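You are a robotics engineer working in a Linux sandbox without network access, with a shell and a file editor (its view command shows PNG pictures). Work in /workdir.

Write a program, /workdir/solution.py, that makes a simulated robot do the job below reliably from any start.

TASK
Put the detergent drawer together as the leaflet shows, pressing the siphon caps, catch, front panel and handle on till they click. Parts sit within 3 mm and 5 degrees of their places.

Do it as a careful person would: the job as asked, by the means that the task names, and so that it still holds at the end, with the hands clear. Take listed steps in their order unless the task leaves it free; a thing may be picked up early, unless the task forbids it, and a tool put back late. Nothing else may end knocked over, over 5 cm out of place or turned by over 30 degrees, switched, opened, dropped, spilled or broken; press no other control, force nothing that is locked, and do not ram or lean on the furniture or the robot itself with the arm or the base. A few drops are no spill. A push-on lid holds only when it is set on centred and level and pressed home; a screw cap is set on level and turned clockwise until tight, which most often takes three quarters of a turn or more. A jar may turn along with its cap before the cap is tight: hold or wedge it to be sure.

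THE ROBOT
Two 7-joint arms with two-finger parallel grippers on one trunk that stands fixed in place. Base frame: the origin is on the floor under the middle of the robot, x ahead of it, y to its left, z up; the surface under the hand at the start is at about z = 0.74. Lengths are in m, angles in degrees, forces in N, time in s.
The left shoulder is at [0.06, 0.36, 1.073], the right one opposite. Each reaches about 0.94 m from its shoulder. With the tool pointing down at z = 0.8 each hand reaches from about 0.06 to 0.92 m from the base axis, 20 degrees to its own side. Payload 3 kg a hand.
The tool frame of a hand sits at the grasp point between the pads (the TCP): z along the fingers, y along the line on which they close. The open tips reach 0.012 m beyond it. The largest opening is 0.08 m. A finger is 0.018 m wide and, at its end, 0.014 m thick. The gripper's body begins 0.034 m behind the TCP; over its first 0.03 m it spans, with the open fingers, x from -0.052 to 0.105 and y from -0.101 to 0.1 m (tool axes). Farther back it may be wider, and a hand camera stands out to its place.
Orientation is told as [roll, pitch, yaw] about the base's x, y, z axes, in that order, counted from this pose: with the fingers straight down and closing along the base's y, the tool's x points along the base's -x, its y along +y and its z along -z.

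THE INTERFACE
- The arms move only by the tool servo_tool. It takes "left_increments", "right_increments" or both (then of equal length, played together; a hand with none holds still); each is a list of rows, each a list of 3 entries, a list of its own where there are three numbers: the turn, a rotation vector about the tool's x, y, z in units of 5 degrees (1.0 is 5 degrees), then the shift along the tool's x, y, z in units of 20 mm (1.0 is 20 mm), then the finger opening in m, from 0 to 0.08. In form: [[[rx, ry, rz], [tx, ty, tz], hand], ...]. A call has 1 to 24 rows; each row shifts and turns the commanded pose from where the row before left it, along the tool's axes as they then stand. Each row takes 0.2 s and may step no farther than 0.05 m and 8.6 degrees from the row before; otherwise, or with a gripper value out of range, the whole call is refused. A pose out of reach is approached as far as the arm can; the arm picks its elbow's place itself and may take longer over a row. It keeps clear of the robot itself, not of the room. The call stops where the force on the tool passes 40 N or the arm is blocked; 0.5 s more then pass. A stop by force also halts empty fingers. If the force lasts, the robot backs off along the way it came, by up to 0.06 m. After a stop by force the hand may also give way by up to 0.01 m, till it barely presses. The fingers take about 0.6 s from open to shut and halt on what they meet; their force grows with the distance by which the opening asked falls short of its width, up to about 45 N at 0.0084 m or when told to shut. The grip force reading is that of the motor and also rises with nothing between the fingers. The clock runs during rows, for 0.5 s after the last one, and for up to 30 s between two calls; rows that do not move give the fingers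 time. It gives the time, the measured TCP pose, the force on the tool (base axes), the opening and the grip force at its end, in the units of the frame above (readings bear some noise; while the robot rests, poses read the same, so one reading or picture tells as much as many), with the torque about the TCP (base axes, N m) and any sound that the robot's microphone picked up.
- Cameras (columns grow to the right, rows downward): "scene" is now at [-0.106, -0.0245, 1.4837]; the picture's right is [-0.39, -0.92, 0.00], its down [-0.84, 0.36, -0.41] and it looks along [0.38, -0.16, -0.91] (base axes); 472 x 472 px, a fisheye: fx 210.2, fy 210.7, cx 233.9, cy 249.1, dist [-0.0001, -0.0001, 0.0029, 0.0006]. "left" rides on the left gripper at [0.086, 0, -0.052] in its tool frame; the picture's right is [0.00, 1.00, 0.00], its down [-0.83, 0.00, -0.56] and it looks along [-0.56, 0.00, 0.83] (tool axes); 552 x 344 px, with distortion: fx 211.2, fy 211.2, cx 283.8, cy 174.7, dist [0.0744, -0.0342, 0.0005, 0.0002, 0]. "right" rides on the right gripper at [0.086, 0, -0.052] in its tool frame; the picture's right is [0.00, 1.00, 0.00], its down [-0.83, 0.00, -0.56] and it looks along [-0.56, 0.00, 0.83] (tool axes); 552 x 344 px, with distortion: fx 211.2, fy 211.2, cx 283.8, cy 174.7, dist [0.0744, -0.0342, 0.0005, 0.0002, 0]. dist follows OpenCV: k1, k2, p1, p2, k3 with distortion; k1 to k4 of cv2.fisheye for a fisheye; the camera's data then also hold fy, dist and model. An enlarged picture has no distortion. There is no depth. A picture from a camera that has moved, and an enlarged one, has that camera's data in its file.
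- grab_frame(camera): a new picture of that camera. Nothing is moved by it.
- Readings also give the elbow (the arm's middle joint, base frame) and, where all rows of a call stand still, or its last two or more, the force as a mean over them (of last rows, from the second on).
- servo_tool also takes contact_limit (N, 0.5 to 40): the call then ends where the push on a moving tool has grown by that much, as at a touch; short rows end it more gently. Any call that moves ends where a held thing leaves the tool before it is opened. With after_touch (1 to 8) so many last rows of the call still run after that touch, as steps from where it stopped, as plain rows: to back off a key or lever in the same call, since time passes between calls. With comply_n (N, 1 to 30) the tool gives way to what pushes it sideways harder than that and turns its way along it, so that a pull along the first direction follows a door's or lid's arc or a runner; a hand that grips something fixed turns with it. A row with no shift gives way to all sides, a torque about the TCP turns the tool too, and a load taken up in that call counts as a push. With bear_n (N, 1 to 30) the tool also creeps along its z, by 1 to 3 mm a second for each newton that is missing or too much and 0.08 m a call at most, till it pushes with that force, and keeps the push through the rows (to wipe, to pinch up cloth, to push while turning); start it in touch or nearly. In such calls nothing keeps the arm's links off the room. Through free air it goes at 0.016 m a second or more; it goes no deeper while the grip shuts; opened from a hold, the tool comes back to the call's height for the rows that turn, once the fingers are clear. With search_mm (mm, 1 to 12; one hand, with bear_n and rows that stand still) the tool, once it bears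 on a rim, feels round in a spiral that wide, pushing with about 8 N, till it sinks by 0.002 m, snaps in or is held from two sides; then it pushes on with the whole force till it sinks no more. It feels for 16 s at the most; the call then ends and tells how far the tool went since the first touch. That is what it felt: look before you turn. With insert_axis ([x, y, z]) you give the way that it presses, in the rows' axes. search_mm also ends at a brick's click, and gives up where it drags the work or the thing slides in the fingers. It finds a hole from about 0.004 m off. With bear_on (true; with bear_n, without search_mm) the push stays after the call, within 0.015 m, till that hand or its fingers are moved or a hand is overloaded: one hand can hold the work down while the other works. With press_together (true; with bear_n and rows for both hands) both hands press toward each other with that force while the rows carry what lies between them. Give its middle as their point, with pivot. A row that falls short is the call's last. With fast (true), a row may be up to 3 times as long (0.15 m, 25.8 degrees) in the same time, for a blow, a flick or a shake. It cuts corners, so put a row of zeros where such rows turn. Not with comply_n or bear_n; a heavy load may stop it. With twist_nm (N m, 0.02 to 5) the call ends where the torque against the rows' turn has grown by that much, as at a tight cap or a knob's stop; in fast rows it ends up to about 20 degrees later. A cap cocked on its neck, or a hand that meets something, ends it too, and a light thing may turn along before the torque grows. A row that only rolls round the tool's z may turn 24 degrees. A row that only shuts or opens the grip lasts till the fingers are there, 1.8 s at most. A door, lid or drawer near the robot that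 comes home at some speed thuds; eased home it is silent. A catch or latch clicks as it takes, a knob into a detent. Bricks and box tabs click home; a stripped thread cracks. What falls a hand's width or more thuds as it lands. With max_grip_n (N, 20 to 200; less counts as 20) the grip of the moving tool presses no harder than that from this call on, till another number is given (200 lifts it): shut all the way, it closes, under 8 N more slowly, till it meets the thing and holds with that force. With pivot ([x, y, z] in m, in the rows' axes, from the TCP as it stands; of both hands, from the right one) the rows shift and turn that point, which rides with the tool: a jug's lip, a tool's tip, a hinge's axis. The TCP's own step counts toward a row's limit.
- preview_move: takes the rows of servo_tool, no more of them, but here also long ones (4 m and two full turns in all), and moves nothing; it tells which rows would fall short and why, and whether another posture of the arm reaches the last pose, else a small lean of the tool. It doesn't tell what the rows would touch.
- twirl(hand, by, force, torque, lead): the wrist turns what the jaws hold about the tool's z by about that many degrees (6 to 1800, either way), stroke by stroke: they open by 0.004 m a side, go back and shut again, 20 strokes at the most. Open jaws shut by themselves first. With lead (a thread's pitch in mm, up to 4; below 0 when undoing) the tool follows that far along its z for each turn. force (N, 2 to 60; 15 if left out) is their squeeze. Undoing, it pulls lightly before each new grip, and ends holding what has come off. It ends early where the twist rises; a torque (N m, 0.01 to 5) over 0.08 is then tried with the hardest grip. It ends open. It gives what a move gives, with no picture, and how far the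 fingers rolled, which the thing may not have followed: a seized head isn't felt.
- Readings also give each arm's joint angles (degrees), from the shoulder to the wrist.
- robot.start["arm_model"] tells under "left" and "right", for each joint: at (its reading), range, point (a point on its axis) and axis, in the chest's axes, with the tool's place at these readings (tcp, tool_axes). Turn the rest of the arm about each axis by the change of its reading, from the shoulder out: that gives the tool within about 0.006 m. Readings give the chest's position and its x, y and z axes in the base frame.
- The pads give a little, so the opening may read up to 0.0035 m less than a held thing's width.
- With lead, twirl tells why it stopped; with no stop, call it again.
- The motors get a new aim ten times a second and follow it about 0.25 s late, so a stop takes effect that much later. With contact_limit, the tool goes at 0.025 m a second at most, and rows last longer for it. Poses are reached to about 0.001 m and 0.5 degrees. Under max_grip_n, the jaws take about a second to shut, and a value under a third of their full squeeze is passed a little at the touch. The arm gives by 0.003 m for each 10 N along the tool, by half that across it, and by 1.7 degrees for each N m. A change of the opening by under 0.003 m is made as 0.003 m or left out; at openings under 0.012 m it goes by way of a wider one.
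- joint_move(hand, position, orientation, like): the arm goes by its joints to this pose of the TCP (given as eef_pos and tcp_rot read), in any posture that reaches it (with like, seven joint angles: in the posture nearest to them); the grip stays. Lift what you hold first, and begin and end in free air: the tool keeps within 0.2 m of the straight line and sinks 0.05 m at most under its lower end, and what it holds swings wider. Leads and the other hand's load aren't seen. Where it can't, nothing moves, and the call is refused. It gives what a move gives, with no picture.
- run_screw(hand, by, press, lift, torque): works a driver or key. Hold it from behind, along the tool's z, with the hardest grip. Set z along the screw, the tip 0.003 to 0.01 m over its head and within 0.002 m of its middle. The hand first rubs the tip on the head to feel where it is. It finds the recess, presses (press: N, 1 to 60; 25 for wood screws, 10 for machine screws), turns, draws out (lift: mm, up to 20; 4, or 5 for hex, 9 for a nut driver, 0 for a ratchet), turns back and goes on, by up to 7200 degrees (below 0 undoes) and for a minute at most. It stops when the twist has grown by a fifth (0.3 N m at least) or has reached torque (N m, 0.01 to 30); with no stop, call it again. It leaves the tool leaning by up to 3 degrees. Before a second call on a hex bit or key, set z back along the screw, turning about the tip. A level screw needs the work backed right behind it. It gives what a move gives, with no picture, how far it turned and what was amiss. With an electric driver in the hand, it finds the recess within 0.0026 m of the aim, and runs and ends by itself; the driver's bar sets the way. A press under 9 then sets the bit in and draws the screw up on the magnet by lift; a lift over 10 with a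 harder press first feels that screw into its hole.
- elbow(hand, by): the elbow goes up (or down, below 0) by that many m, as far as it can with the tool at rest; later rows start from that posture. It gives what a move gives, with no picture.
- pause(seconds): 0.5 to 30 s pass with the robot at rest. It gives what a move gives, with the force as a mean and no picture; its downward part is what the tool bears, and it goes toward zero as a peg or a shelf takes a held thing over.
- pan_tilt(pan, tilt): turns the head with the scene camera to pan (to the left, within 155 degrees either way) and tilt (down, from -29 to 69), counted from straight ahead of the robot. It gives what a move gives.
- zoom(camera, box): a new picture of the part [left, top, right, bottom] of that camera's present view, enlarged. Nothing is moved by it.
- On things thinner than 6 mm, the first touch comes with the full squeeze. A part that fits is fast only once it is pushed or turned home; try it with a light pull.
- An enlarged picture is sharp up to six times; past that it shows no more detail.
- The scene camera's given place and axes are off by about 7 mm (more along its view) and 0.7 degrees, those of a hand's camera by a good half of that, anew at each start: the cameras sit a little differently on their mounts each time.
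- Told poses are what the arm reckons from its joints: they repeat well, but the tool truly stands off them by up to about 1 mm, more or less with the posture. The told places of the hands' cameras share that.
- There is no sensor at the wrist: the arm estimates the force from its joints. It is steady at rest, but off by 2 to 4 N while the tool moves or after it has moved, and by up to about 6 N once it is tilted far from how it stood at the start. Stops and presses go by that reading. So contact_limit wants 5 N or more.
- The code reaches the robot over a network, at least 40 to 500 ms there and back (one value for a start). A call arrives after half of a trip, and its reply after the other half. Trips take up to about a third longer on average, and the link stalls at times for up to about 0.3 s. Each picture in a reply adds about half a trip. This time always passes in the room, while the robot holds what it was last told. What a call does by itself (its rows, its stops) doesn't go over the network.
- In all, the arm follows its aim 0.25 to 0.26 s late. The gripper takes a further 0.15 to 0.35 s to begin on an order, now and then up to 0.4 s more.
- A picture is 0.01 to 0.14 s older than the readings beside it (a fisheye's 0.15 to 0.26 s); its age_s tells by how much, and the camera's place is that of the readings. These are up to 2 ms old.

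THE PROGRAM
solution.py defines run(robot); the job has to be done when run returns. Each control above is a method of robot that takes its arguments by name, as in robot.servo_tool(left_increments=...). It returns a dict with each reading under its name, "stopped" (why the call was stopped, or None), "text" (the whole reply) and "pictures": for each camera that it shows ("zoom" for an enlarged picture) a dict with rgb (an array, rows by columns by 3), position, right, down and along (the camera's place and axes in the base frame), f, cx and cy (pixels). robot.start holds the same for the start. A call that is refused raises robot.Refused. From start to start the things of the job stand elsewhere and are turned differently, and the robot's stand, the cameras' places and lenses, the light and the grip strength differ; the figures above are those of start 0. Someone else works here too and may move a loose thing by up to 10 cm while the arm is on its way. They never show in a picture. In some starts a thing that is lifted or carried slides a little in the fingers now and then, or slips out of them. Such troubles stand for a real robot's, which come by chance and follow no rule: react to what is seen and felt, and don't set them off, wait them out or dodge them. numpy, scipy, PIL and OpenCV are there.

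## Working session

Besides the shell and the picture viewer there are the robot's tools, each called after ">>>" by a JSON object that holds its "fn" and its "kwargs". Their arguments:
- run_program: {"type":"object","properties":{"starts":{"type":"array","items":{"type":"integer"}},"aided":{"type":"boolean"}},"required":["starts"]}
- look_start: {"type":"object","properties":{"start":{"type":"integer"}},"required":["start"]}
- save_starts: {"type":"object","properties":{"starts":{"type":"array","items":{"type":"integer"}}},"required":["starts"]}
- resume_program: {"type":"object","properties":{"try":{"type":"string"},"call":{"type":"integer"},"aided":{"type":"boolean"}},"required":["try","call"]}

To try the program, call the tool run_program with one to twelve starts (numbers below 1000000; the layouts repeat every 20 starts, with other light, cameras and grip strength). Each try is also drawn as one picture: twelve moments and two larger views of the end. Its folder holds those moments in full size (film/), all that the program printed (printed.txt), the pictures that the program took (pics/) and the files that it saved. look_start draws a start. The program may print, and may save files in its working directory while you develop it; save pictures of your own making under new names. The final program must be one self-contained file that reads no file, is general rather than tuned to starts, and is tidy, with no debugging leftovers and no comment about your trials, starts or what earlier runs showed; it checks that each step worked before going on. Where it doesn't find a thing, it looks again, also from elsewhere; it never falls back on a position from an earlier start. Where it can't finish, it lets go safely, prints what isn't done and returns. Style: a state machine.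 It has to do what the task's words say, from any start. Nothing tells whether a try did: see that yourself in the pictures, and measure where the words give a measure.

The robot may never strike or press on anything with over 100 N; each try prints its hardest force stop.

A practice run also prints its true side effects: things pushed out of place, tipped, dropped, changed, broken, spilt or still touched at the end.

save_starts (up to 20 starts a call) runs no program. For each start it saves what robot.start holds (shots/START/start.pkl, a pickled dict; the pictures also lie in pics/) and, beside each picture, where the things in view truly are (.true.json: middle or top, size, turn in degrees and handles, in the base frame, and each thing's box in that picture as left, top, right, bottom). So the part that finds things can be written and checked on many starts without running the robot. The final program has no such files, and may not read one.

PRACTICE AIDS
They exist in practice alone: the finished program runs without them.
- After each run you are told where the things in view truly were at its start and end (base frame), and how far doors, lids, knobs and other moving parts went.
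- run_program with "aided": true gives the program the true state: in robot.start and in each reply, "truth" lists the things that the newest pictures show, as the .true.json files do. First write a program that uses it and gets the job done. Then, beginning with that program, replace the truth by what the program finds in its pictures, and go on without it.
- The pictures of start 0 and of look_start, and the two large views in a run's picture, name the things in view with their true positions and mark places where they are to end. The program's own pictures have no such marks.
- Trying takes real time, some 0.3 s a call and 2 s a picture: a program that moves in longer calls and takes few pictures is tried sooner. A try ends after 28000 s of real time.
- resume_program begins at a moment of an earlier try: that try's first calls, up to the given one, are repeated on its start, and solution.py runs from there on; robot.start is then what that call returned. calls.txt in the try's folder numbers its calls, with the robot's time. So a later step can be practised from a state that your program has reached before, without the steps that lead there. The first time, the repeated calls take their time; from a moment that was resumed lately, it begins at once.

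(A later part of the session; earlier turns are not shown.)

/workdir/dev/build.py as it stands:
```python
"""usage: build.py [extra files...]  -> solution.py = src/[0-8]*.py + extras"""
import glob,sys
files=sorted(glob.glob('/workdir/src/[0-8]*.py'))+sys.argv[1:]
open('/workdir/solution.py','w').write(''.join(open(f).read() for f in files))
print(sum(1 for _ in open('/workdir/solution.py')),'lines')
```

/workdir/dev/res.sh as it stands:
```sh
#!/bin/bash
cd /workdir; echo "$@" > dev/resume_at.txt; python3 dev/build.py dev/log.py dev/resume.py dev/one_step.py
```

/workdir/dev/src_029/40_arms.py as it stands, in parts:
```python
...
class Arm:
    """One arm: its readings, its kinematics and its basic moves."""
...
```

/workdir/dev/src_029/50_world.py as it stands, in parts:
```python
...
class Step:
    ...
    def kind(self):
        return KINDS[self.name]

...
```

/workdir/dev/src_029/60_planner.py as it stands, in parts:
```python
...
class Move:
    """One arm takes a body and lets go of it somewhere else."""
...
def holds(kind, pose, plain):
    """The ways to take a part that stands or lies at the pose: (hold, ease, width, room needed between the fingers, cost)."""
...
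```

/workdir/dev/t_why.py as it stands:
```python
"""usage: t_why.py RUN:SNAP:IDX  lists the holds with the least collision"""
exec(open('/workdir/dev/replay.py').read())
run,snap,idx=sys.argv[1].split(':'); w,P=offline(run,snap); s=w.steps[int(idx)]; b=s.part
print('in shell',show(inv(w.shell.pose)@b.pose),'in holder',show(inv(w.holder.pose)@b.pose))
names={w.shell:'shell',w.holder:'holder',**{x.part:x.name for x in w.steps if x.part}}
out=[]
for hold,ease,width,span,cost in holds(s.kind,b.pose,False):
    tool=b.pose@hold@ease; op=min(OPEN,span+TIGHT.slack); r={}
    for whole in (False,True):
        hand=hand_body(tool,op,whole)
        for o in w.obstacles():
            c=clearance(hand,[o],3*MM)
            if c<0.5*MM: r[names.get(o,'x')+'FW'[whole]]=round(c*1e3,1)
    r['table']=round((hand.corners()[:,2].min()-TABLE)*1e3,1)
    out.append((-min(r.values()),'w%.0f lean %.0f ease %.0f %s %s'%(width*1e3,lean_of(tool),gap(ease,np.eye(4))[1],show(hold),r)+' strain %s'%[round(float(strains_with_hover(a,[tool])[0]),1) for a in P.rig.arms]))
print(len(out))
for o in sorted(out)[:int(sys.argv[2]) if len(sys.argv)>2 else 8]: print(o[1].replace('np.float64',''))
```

```bash
cd /workdir
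cp -r src dev/src_029; cat > dev/small_only.py <<'EOF'


# ======== practice only: drops only the parts that are not plates
_CHANCE = 0.8
_play5 = Arm.play
def play(self, poses, **k):
    step = self.load and _J[0].moved
    if step and step.kind.is_plate: _ASKED.add(step)
    return _play5(self, poses, **k)
Arm.play = play
MOST_SURVEYS = 2
EOF
python3 dev/build.py dev/log.py; export OMP_NUM_THREADS=1; (timeout 550 python3 dev/t_plan.py 0 1 2 3 4 5 6 7 8 9 > /tmp/q0.txt 2>&1 &  timeout 550 python3 dev/t_plan.py 10 11 12 13 14 15 16 17 18 19 > /tmp/q1.txt 2>&1; wait); cat /tmp/q0.txt /tmp/q1.txt | cut -c1-250
```

```text
2473 lines
0 lon:L0>0 fla:L0>0 sho:L0>0 [L48>37 0.46,-0.03] cap:R0>0 cap:R0>0 ins:R0>0 cat:R8>8(1.7) pan:L0>0 han:R0>0 3s
1 lon:L0>0 fla:L0>0 sho:L0>0 cap:R0>0 cap:R0>0 ins:R0>0 cat:R0>0 pan:L0>0 han:R0>0 2s
2 lon:L0>0 fla:L0>0 sho:L0>0 [R5>5 0.48,0.03] [R40>40 0.52,-0.12] cap:R0>0 cap:R8>8 ins:L0>0 [R30>55 0.55,-0.18] cat:R0>0 pan:L0>0 han:R0>0 4s
3 lon:L0>0 fla:L0>0 sho:R0>0 [R5>5 0.61,-0.49] [R48>37 0.61,-0.51] cap:R0>0 [R5>5 0.61,-0.49] [R48>37 0.61,-0.51] cap:R0>0 ins:R0>0 SLIDE(r -4,-2,0 1s) cat:R0>0 pan:L0>0 han:R8>8(1.6) 6s
4 lon:L0>0 fla:L0>0 sho:L0>0 [R33>52 0.61,-0.30] cap:R0>0 cap:R0>0 ins:R0>0 cat:R0>0 pan:L0>0 han:R0>0 2s
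5 lon:R0>0 fla:L0>0 sho:R0>0 [R3>3 0.48,-0.56] [R48>37 0.49,-0.57] cap:R0>0 cap:R0>0 ins:R0>0 [L30>50 0.64,-0.06] cat:R0>0 pan:L0>0 han:R0>0 3s
6 lon:L0>0 fla:L0>0 sho:R0>0 CLEAR [R0>0 0.64,-0.33] [R5>5 0.54,-0.58] [R48>37 0.55,-0.57] cap:R0>0 cap:R0>0 ins:R0>0 [R45>35 0.61,-0.36] cat:R0>0 pan:L0>0 han:R0>0 6s
7 lon:L0>0 fla:L0>0 sho:L0>0 [L5>5 0.54,0.11] [L48>37 0.55,0.12] cap:L0>0 cap:R0>0 ins:R0>0 cat:R0>0 pan:L8>8 han:R0>0 4s
8 lon:R0>0 fla:R0>0(1.8) sho:R0>0 [R5>5 0.54,-0.55] [R40>40 0.55,-0.57] cap:R0>0 cap:R0>0 ins:R0>0 [R45>35 0.55,-0.06] cat:R0>0 pan:R8>8(1.5) han:R0>0 4s
9 lon:L0>0 fla:L0>0 sho:R0>0 [R48>37 0.61,-0.30] cap:R0>0 [R3>3 0.61,-0.31] [R48>37 0.61,-0.33] cap:R0>0 ins:R0>0 [R0>0 0.61,-0.40] [R30>55 0.61,-0.42] cat:R0>0 pan:L0>0 han:R0>0 5s
10 lon:L0>0 fla:L0>0 sho:L0>0 [R33>48 0.58,-0.21] cap:R0>0 cap:R0>0 ins:R0>0 cat:R0>0 pan:L0>0 han:R0>0 3s
11 lon:L8>8(1.9) SLIDE(r -10,-0,75 2s) fla:L0>0 sho:L0>0 cap:R0>0 cap:R0>0 ins:R0>0 cat:R0>0 SLIDE(r -0,-0,30 1s) pan:L0>0 han:R0>0 5s
12 lon:L0>0 fla:L0>0 sho:L0>0 [R3>3 0.49,0.10] [L33>52 0.52,0.15] cap:L0>0 [L13>13 0.52,0.13] [L48>37 0.52,0.15] cap:L0>0 ins:R0>0 cat:R8>8 pan:L8>8 han:R8>8 6s
13 lon:L0>0 fla:R0>0(2.0) sho:L0>0 cap:R0>0 cap:R0>0 ins:L0>0 [R45>35 0.58,-0.48] cat:R0>0 pan:L0>0 han:R0>0 2s
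14 SLIDE(r -10,12,-0 1s) lon:L0>0 fla:L0>0 sho:L0>0 [L5>5 0.63,0.52] [L33>43 0.64,0.51] cap:L0>0 cap:R0>0 ins:R0>0 cat:R15>15(3.0) pan:L8>8 han:R0>0 4s
15 lon:L0>0 fla:L0>0 sho:L0>0 cap:R0>0 cap:R0>0 ins:R0>0 cat:R0>0 pan:L0>0 han:R0>0 2s
16 lon:L0>0 fla:L0>0 sho:L0>0 [R5>5 0.54,-0.11] [R33>43 0.55,-0.12] cap:R0>0 cap:R8>8 ins:R8>8 cat:R0>0 pan:L15>15(3.8) [R0>0 0.58,-0.15] han:L15>15(4.1) 4s
17 lon:L0>0 fla:L0>0 sho:L0>0 cap:R0>0 cap:R0>0 [R37>37 0.64,-0.42] ins:R0>0 cat:R0>0 pan:L8>8 han:R0>0 2s
18 lon:L0>0 fla:L0>0 sho:L0>0 SLIDE(l -6,-0,0 86s) [R33>52 0.64,-0.30] cap:R0>0 cap:R0>0 ins:R15>15(3.6) [R0>0 0.61,-0.12] cat:L0>0 pan:L0>0 [R23>23 0.64,-0.15] han:R0>0 89s
19 lon:L0>0 fla:L0>0 sho:L0>0 cap:R0>0 [R48>37 0.58,-0.21] cap:R0>0 ins:R0>0 cat:R0>0 pan:L0>0 han:R0>0 3s
```

```bash
cd /workdir && ls && ls dev src runs | head -150 && wc -l src/*
```

```text
dev
pics
runs
shots
solution.py
src
start0
dev:
build.py
cal0.py
cal1.pkl
cal1.py
cal2.pkl
core.py
ed.py
exp1.py
exp1_data.py
exp2.py
exp3.py
exp4.py
exp5.py
fake.py
inject.py
log.py
lost.sh
meas.py
mont.py
one_step.py
pic.py
plates_only.py
replay.py
res.sh
resume.py
resume_at.txt
resume_test.py
small_only.py
src_016
src_019
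src_021
src_022b
src_029
summ.py
survey_cal.pkl
t_cal.py
t_case.py
t_clues.py
t_find.py
t_lost.py
t_lost2.py
t_lost3.py
t_plan.py
t_search.py
t_tint.py
t_why.py
t_world.py
worlds
xlib.py

runs:
002_start1
003_start1
004_start1
005_start1
006_start1
007_start1
008_start1
009_start20
009_start21
009_start22
009_start23
009_start24
009_start25
009_start26
009_start27
009_start28
009_start29
010_start30
010_start31
010_start32
010_start33
010_start34
010_start35
010_start36
010_start37
010_start38
010_start39
011_start1
012_start1
013_start1
014_start41
014_start42
014_start43
014_start46
015_start41
015_start42
015_start43
015_start46
016_start60
016_start64
016_start65
016_start67
016_start68
016_start69
016_start70
016_start71
016_start72
016_start73
017_start65
017_start68
017_start69
017_start70
017_start71
017_start72
017_start74
017_start75
017_start76
017_start77
017_start78
017_start79
018_start79
019_start80
019_start81
019_start82
019_start83
019_start84
019_start85
019_start86
019_start87
020_start80
021_start85
022_start108
022_start109
022_start110
022_start111
022_start112
022_start113
022_start114
022_start115
022_start116
022_start117
022_start118
022_start119
023_start116
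024_start116
025_start116
026_start120
026_start121
026_start122
026_start123
026_start124
026_start125
026_start126
026_start127
026_start129
026_start130
026_start135
026_start139
    23 src/00_head.py
   159 src/10_geometry.py
   129 src/20_parts.py
    93 src/25_kinds.py
   309 src/30_views.py
   164 src/35_finding.py
   143 src/37_search.py
   254 src/40_arms.py
   183 src/50_world.py
   468 src/60_planner.py
   448 src/70_job.py
  2373 total
```

```bash
cd /workdir && cat src/00_head.py src/10_geometry.py src/20_parts.py src/25_kinds.py
```

```text
"""Assembles the detergent drawer with two arms, guided by the hand cameras.

Every part is modelled as a union of convex pieces. Parts are found by colour and outline, and
measured by fitting the model's edges to enlarged pictures; the same fit calibrates the cameras.
A state machine then takes the leaflet's steps in order and checks each before going on.
Lengths are in m (models in mm), angles in degrees unless a name says otherwise.
"""
import collections
import contextlib
import functools
import itertools
import re
from dataclasses import dataclass, field, replace

import cv2
import numpy as np
from scipy.linalg import block_diag
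from scipy.spatial import ConvexHull
from scipy.spatial.transform import Rotation

MM = 0.001
HANDS = ("left", "right")
TABLE = 0.74


# ---------------------------------------------------------------- poses and shapes

def shift(x=0.0, y=0.0, z=0.0):
    pose = np.eye(4)
    pose[:3, 3] = x, y, z
    return pose


def turn(axis, degrees):
    pose = np.eye(4)
    i, j = {"x": (1, 2), "y": (2, 0), "z": (0, 1)}[axis]
    cos, sin = np.cos(np.radians(degrees)), np.sin(np.radians(degrees))
    pose[i, i], pose[i, j], pose[j, i], pose[j, j] = cos, -sin, sin, cos
    return pose


def twist(step):
    """The pose made by a shift (m) and a rotation vector (radians)."""
    pose = shift(*step[:3])
    pose[:3, :3] = cv2.Rodrigues(np.array(step[3:6], float))[0]
    return pose


def untwist(pose):
    return np.r_[pose[:3, 3], Rotation.from_matrix(pose[:3, :3]).as_rotvec()]


def inv(pose):
    back = np.eye(4)
    back[:3, :3] = pose[:3, :3].T
    back[:3, 3] = -pose[:3, :3].T @ pose[:3, 3]
    return back


def apply(pose, points):
    return np.asarray(points) @ pose[:3, :3].T + pose[:3, 3]


def gap(a, b):
    """Distance and angle between two poses."""
    cos = (np.trace(a[:3, :3].T @ b[:3, :3]) - 1) / 2
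    return np.linalg.norm(a[:3, 3] - b[:3, 3]), np.degrees(np.arccos(np.clip(cos, -1, 1)))


def heading(pose):
    return np.degrees(np.arctan2(pose[1, 0], pose[0, 0]))


def raised(pose, by):
    return shift(z=by) @ pose


def lean_of(pose):
    """The angle between a pose's z axis and the vertical, whichever way it points."""
    return np.degrees(np.arccos(min(1.0, abs(pose[2, 2]))))


def on_table(x, y, yaw):
    return shift(x, y, TABLE) @ turn("z", yaw)


def unit(vectors):
    return vectors / (np.linalg.norm(vectors, axis=-1, keepdims=True) + 1e-12)


def box(x, y, z):
    return np.array(list(itertools.product(x, y, z)), float)


def prism(outline, axis, ends):
    """An outline in the two other axes, drawn out along the given one."""
    return np.array([np.insert(np.array(p, float), "xyz".index(axis), e) for p in outline for e in ends])


def mirrored(half):
    return list(half) + [(-a, b) for a, b in half]


def round_piece(rings, x=0.0, y=0.0, sides=20):
    """An upright body of revolution through the given (radius, height) rings."""
    angles = np.arange(sides) * 2 * np.pi / sides
    return np.array([(x + r * np.cos(a), y + r * np.sin(a), z) for r, z in rings for a in angles])


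def both(piece, axis):
    """A piece and its mirror image."""
    return [piece, piece * np.where(np.arange(3) == "xyz".index(axis), -1, 1)]


class Shape:
    """A union of convex pieces (corners in mm), with sample points along its outer edges."""

    def __init__(self, pieces, colour=None, step=2.0, unsure=()):
        self.colour = colour
        self.pieces = [np.asarray(p) * MM for p in list(pieces) + list(unsure)]
        self.hulls = hulls = [ConvexHull(p) for p in self.pieces]
        planes = [np.unique(h.equations.round(7), axis=0) for h in hulls]
        self.planes = np.vstack(planes)
        self.first = np.cumsum([0] + [len(p) for p in planes[:-1]])
        self.corners = np.vstack(self.pieces)
        self.low, self.high = self.corners.min(0), self.corners.max(0)
        self.middle = (self.low + self.high) / 2
        self.radius = np.linalg.norm(self.corners - self.middle, axis=1).max()
        self.step = step * MM
        edges = np.vstack([self._edge_samples(h) for h in hulls[:len(pieces)]])
        self.outline = edges[:, :3]
        point, _, one, two = np.split(edges, 4, axis=1)
        outer = np.ones(len(edges), bool)
        for a, b in ((one, two), (two, one)):
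            inward = unit(a * (a * b).sum(1, keepdims=True) - b)
            outer &= self.distance(point + (a + inward) * 0.1 * MM) > 0
            outer &= self.distance(point + (0.1 * b - 0.05 * a) * MM) > 0
        self.points, self.tangents, self.one, self.two = np.split(edges[outer], 4, axis=1)
        self.sharp = (self.one * self.two).sum(1) < 0.6

    def _edge_samples(self, hull):
        rows = []
        for i, (corners, neighbours) in enumerate(zip(hull.simplices, hull.neighbors)):
            for k, j in enumerate(neighbours):
                one, two = hull.equations[i, :3], hull.equations[j, :3]
                if j > i and one @ two < 0.9995:
                    a, b = hull.points[np.delete(corners, k)]
                    count = max(1, round(np.linalg.norm(b - a) / self.step))
                    rows += [np.r_[a + (b - a) * (n + 0.5) / count, unit(b - a), one, two] for n in range(count)]
        return np.array(rows)

    def distance(self, points):
        """A lower bound of each point's distance from the shape; below zero inside it."""
        heights = points @ self.planes[:, :3].T + self.planes[:, 3]
        return np.maximum.reduceat(heights, self.first, axis=1).min(1)

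    def blocks(self, points, eye, margin=0.0):
        """How far along the way from each point to the eye the shape, grown by the margin, ends; 0 if it is missed."""
        share = np.zeros(len(points))
        rays = unit(points - eye)
        toward = self.middle - eye
        near = np.linalg.norm(toward - rays * (rays @ toward)[:, None], axis=1) < self.radius + 2 * abs(margin)
        if near.any():
            planes = self.planes.astype(np.float32)
            here = points[near].astype(np.float32) @ planes[:, :3].T + (planes[:, 3] - np.float32(margin))
            slope = (planes[:, :3] @ eye + planes[:, 3] - margin).astype(np.float32) - here
            slope[np.abs(slope) < 1e-9] = 1e-9
            crossing = -here / slope
            enter = np.maximum(np.maximum.reduceat(np.where(slope < 0, crossing, 0), self.first, axis=1), 0)
            leave = np.minimum(np.minimum.reduceat(np.where(slope > 0, crossing, 1), self.first, axis=1), 1)
            share[near] = np.where(enter < leave, leave, 0).max(1)
        return share

    def surface(self, count, random):
        """About so many points spread over the outer faces, their normals and the area that each stands for."""
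        triangles = np.vstack([hull.points[hull.simplices] for hull in self.hulls])
        normals = np.vstack([hull.equations[:, :3] for hull in self.hulls])
        areas = np.linalg.norm(np.cross(*(triangles[:, 1:] - triangles[:, :1]).transpose(1, 0, 2)), axis=1).cumsum() / 2
        index = np.searchsorted(areas, (np.arange(count) + 0.5) * areas[-1] / count)
        points = (random.dirichlet((1, 1, 1), count)[:, :, None] * triangles[index]).sum(1)
        outer = self.distance(points + 0.1 * MM * normals[index]) > 0
        return points[outer], normals[index][outer], areas[-1] / count


# ---------------------------------------------------------------- the parts

# Colours as (log red/green, log blue/green), counted from white.
WHITE, MAT, WOOD = (0.0, 0.0), (-0.23, -0.15), (0.22, -0.32)
BLUE, TEAL, PURPLE = (-0.6, 0.38), (-0.8, 0.0), (0.22, 0.47)
COLOURS = (WHITE, MAT, WOOD, BLUE, TEAL, PURPLE)


def slot_ribs(depth_axis, depth, low, high, at=0.0):
    """Two upright ribs with a flared 4 mm slot between them."""
    half = [(2, low), (5, low), (5, high), (4, high), (2, high - 5)]
    return [prism([(at + side * a, z) for a, z in half], depth_axis, depth) for side in (-1, 1)]


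def grip_tab(base, low, high):
    return mirrored([(base, low), (base - 2.3, high - 4), (base - 3.7, high - 1.2), (base - 6.8, high)])


def shell_shape():
    pieces = [box((-77, 77), (-107, 107), (0, 4))]
    pieces += both(box((77, 80), (-105, 105), (0, 50)), "x") + both(box((-75, 75), (107, 110), (0, 50)), "y")
    corner = prism([(75, 107), (77, 105), (80, 105), (79.5, 107.3), (77.3, 109.5), (75, 110)], "z", (0, 50))
    pieces += [p for c in both(corner, "x") for p in both(c, "y")]
    pieces += both(box((80, 83.4), (-90, 107), (30, 34)), "x")
    for side in (-1, 1):
        pieces += slot_ribs("y", (side * 101, side * 107), 4, 48, at=12)
        pieces += slot_ribs("x", (side * 71, side * 77), 4, 48)
        pieces.append(box((side * 50 - 2, side * 50 + 2), (-114, -110), (4, 42)))
        head = mirrored([(7, 4), (7, 38), (4, 44)])
        pieces.append(prism([(side * 50 + a, z) for a, z in head], "y", (-116.6, -113.8)))
        pieces.append(box((side * 16.2 - 36.1, side * 16.2 - 33.9), (103, 107), (20, 48)))
    for y in (70, -55):
        pieces += [round_piece([(8.5, 4), (8.5, 6)], 45, y, 12), round_piece([(5, 6), (5, 27), (3.5, 31)], 45, y, 12)]
    return Shape(pieces, WHITE, 3.0)


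def plate_pieces(half, tab):
    body = mirrored([(half - 3, 0), (half, 4), (half, 43.5), (half - 1.5, 45)])
    return [prism(body, "y", (-1.5, 1.5)), prism(grip_tab(tab, 45, 62), "y", (-1.5, 1.5))]


def panel_shape():
    pieces = [prism(mirrored([(91, 0), (93.8, 1.2), (95, 4), (95, 53)]), "y", (-3.5, 3.5))]
    pieces += both(prism([(39.5, 53), (95, 53), (95, 72), (93.8, 74.8), (91, 76), (39.5, 76)], "y", (-3.5, 3.5)), "x")
    for channel in ((39.3, 47.4), (52.6, 60.7)):
        pieces += both(box(channel, (3.5, 10.6), (0, 42)), "x")
    pieces += both(box((39.3, 60.7), (3.5, 10.6), (42, 45.5)), "x")
    return Shape(pieces, WHITE, 3.0)


def insert_shape():
    top = mirrored([(19, -52), (31, -40), (31, 40), (19, 52)])
    pieces = [prism(top, "z", (39, 42)), prism(grip_tab(19.5, 42, 60), "x", (-2, 2))]
    return Shape(pieces + both(box((26.8, 30), (-32, 32), (0, 39)), "x"), PURPLE)


def handle_shape():
    pieces = [box((-46, 46), (12, 14.5), (0, 28)), box((-46, 46), (1.5, 4), (0, 28)), box((-39, 39), (4, 12), (5, 28))]
    pieces += [box((-33, 33), (-14.5, -10.5), (18, 26))] + both(box((37, 41), (-6.5, 1.5), (18, 26)), "x")
    for bend in ([(33, -14.5), (36, -13.9), (38.7, -12.2), (35.8, -9.3), (33, -10.5)],
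                 [(38.7, -12.2), (40.4, -9.5), (41, -6.5), (37, -6.5), (35.8, -9.3)]):
        pieces += both(prism(bend, "z", (18, 26)), "x")
    return Shape(pieces, WHITE)


def catch_shape():
    leg = prism([(3.6, 0), (8, 0), (8, 17), (2, 17), (2, 3.5)], "x", (-14, 14))
    ridge = prism([(-4, 27), (4, 27), (0, 31)], "x", (-8, 8))
    return Shape(both(leg, "y") + [box((-14, 14), (-8, 8), (17, 27)), ridge], TEAL, 1.2)


def holder_shape():
    jaws = []
    for x, y, half, inner, high in ((-58, -55, 24, 2, 24), (57.5, -55, 23, 2, 24), (0, 0, 75, 2, 24), (0, 55, 83, 4, 34)):
        for a, b in itertools.product((-1, 1), repeat=2):
            jaws.append(box((x + a * half - 6, x + a * half + 6), (y + b * inner, y + b * (inner + 5)), (10, high)))
    return Shape([box((-115, 115), (-80, 80), (0, 10))], WOOD, 4.0, unsure=jaws)


SHAPES = {
    "shell": shell_shape(),
    "holder": holder_shape(),
    "leaflet": Shape([prism([(0, 0), (130, 265), (193, 0)], "y", (-210, 210))], WHITE, 8.0),
    "long divider": Shape(plate_pieces(106.5, 21) + slot_ribs("y", (-6.5, 6.5), 0, 44), WHITE, 3.0),
    "short divider": Shape(plate_pieces(31, 17), WHITE),
    "flap": Shape(plate_pieces(43, 21.5), BLUE),
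    "cap": Shape([round_piece([(8, 0), (8, 29)], sides=28), round_piece([(10.5, 29), (10.5, 33)], sides=28)], BLUE, 1.5),
    "insert": insert_shape(),
    "catch": catch_shape(),
    "panel": panel_shape(),
    "handle": handle_shape(),
}


class Body:
    """A shape at a pose. It may ride on a carrier (a body or an arm), whose moves it then follows."""

    def __init__(self, shape, local, carrier=None):
        self.shape, self.local, self.carrier = shape, local, carrier

    @property
    def pose(self):
        return self.local if self.carrier is None else self.carrier.pose @ self.local

    @pose.setter
    def pose(self, pose):
        self.local = pose if self.carrier is None else inv(self.carrier.pose) @ pose

    def ride(self, carrier):
        pose, self.carrier = self.pose, carrier
        self.pose = pose

    def centre(self):
        return apply(self.pose, self.shape.middle)

    def corners(self):
        return apply(self.pose, self.shape.corners)

    def blocks(self, points, eye, margin=0.0):
        back = inv(self.pose)
        return self.shape.blocks(apply(back, points), apply(back, eye), margin)

    def hides(self, points, eye, margin=-0.15 * MM):
        return self.blocks(points, eye, margin) > 0

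    def distance(self, points):
        return self.shape.distance(apply(inv(self.pose), points))


@dataclass(eq=False)
class Kind:
    """What is known of one kind of part. Lengths are in mm."""
    shape: Shape
    grips: list                 # (middle of the pads, axis of closing, width); the first is the plain one, for seating
    turns: tuple = (0, 180)     # yaws that leave it looking the same
    rests: list = ()            # the attitudes it rests in on the table, each with the yaws to try
    stand: np.ndarray = None    # a plate's place in the holder
    entry: float = 0.0          # how far above its seat it first meets the drawer
    loose: float = 0.0          # how far above its seat it may be let go
    bite: float = 0.0           # for a part that clicks: below this height it is in its guides
    detour: tuple = ()          # (backward offset, height) points that it passes on its way down
    crown: tuple = ()           # where fingertips can press it home

    @property
    def is_plate(self):
        return self.stand is not None

    def lying(self):
        """The attitudes in which it rests on a side."""
        return [rest @ turn("z", spin) for rest, _ in self.rests if lean_of(rest) > 45 for spin in self.turns]

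    def standing(self):
        """The upright attitude, if it can stand on its own."""
        return [rest for rest, _ in self.rests if rest[2, 2] > 0.9]

    def nearest(self, pose, to):
        """Of the poses in which the part looks the same, the one that is turned the least from the other."""
        return min((pose @ turn("z", spin) for spin in self.turns), key=lambda same: gap(same, to)[1])

    def distinct(self, bodies, count):
        """The first so many of the bodies that differ clearly from each other."""
        kept = []
        for body in bodies:
            alike = (np.linalg.norm(body.centre() - other.centre()) < 0.25 * self.shape.radius
                     and gap(self.nearest(body.pose, other.pose), other.pose)[1] < 30 for other in kept)
            if len(kept) < count and not any(alike):
                kept.append(body)
        return kept


def rests(*attitudes):
    return [(turn(axis, degrees), np.arange(0, span, 15)) for axis, degrees, span in attitudes]


def plate_kind(name, stand, entry, half, tab, depth):
    """A plate may be pinched by its faces near the rim, or from edge to edge."""
    grips = [((0, 0, z), "y", 3) for z in (depth, 57)] + [((half - 7, 0, 22), "y", 3)]
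    grips += [((x, 0, z), "y", 3) for x in (half - 9, 0.55 * half) for z in (7, 38)]
    grips += [((x, 0, 31), "z", 62) for x in (0, 12)] + [((x, 0, 22.5), "z", 45) for x in np.arange(tab + 12, half, 19)]
    grips += [((0, 0, z), "x", 2 * half) for z in (9, 22, 35) if half < 35]
    return Kind(SHAPES[name], grips, rests=rests(("x", 90, 360)), stand=stand, entry=entry, loose=26, crown=(0, 0, 62))


SHELL = Kind(SHAPES["shell"], turns=(0,),
             grips=[((x, y, 45), "x", 3) for x in (-78.5, 78.5) for y in (-80, -35, 35, 80)]
             + [((x, y, 45), "y", 3) for x, y in ((-22, -108.5), (-6, 108.5), (50, 108.5))])
KINDS = {
    "long divider": plate_kind("long divider", shift(0, 0, 0.01), 46, 106.5, 21, 55),
    "flap": plate_kind("flap", shift(-0.058, -0.055, 0.01), 62, 43, 21.5, 51),
    "short divider": plate_kind("short divider", shift(0.0575, -0.055, 0.01), 62, 31, 17, 51),
    "cap": Kind(SHAPES["cap"], [((0, 0, 27.5), "x", 21), ((0, 0, 12), "x", 16), ((0, 0, 16.5), "z", 33)],
                tuple(range(0, 360, 30)), rests(("x", 0, 1), ("x", 85, 360), ("x", 180, 1)),
                entry=24, loose=12, bite=17, crown=(0, 0, 33)),
    "insert": Kind(SHAPES["insert"], [((0, 0, 54.5), "x", 4), ((0, 0, 54.5), "y", 38), ((0, 0, 57.5), "y", 36), ((0, 0, 24), "x", 60),
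                                      ((0, 30, 36), "x", 62), ((28.4, 0, 7), "x", 3), ((28.4, 0, 20), "y", 64), ((0, 44, 40.5), "z", 3)],
                   rests=rests(("x", 0, 180), ("y", 88.5, 360)), entry=46, loose=20, crown=(0, 0, 60)),
    "catch": Kind(SHAPES["catch"], [((0, 0, 20), "y", 16), ((0, 0, 22), "x", 28), ((0, 0, 12), "y", 16), ((0, 0, 15.5), "z", 31)],
                  rests=rests(("x", 0, 180), ("x", 90, 360), ("y", 90, 360)), entry=17, loose=8, bite=12, crown=(0, 0, 31)),
    "panel": Kind(SHAPES["panel"], [((0, 0, 46.5), "y", 7), ((0, 0, 26.5), "z", 53), ((0, 0, 7), "y", 7)]
                  + [((side * 67.25, 0, 66), "x", 55.5) for side in (-1, 1)]
                  + [((side * x, 0, z), "y", 7) for side in (-1, 1) for x, z in ((52, 69), (86, 69), (86, 9))],
                  (0,), rests(("x", 0, 360), ("x", 90, 360), ("x", -90, 360)), stand=shift(0, 0.055, 0.01), entry=48, loose=28, bite=34,
                  detour=((-2, 52), (-2, 45), (2, 45), (2, 44.5), (1, 38)), crown=(0, 0, 53)),
    "handle": Kind(SHAPES["handle"], [((x, 0, 20), "y", 29) for x in (0, -25, 25)] + [((x, 0, 13), "yz", 39) for x in (-25, 25)]
                   + [((x, 8, z), axis, width) for x in (0, -32, 32) for z, axis, width in ((14, "z", 28), (7, "y", 13))],
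                   (0,), rests(("x", 0, 360), ("x", -90, 360), ("x", 180, 360)), entry=28, loose=12, bite=20, crown=(0, 8, 28)),
}

# The leaflet's steps: the picture that shows it, the part, and its seat in the frame of the shell (front toward -y).
LEAFLET = [
    (2, "long divider", shift(0.012, 0, 0.004) @ turn("z", 90)),
    (3, "flap", shift(-0.03325, 0, 0.004)),
    (3, "short divider", shift(0.04525, 0, 0.004)),
    (4, "cap", shift(0.045, 0.07, 0.007)),
    (4, "cap", shift(0.045, -0.055, 0.007)),
    (5, "insert", shift(0.04525, -0.05425, 0.004)),
    (6, "catch", shift(-0.035, 0.1085, 0.033)),
    (7, "panel", shift(0, -0.12125, 0.002)),
    (8, "handle", shift(0, -0.12925, 0.05)),
]
```

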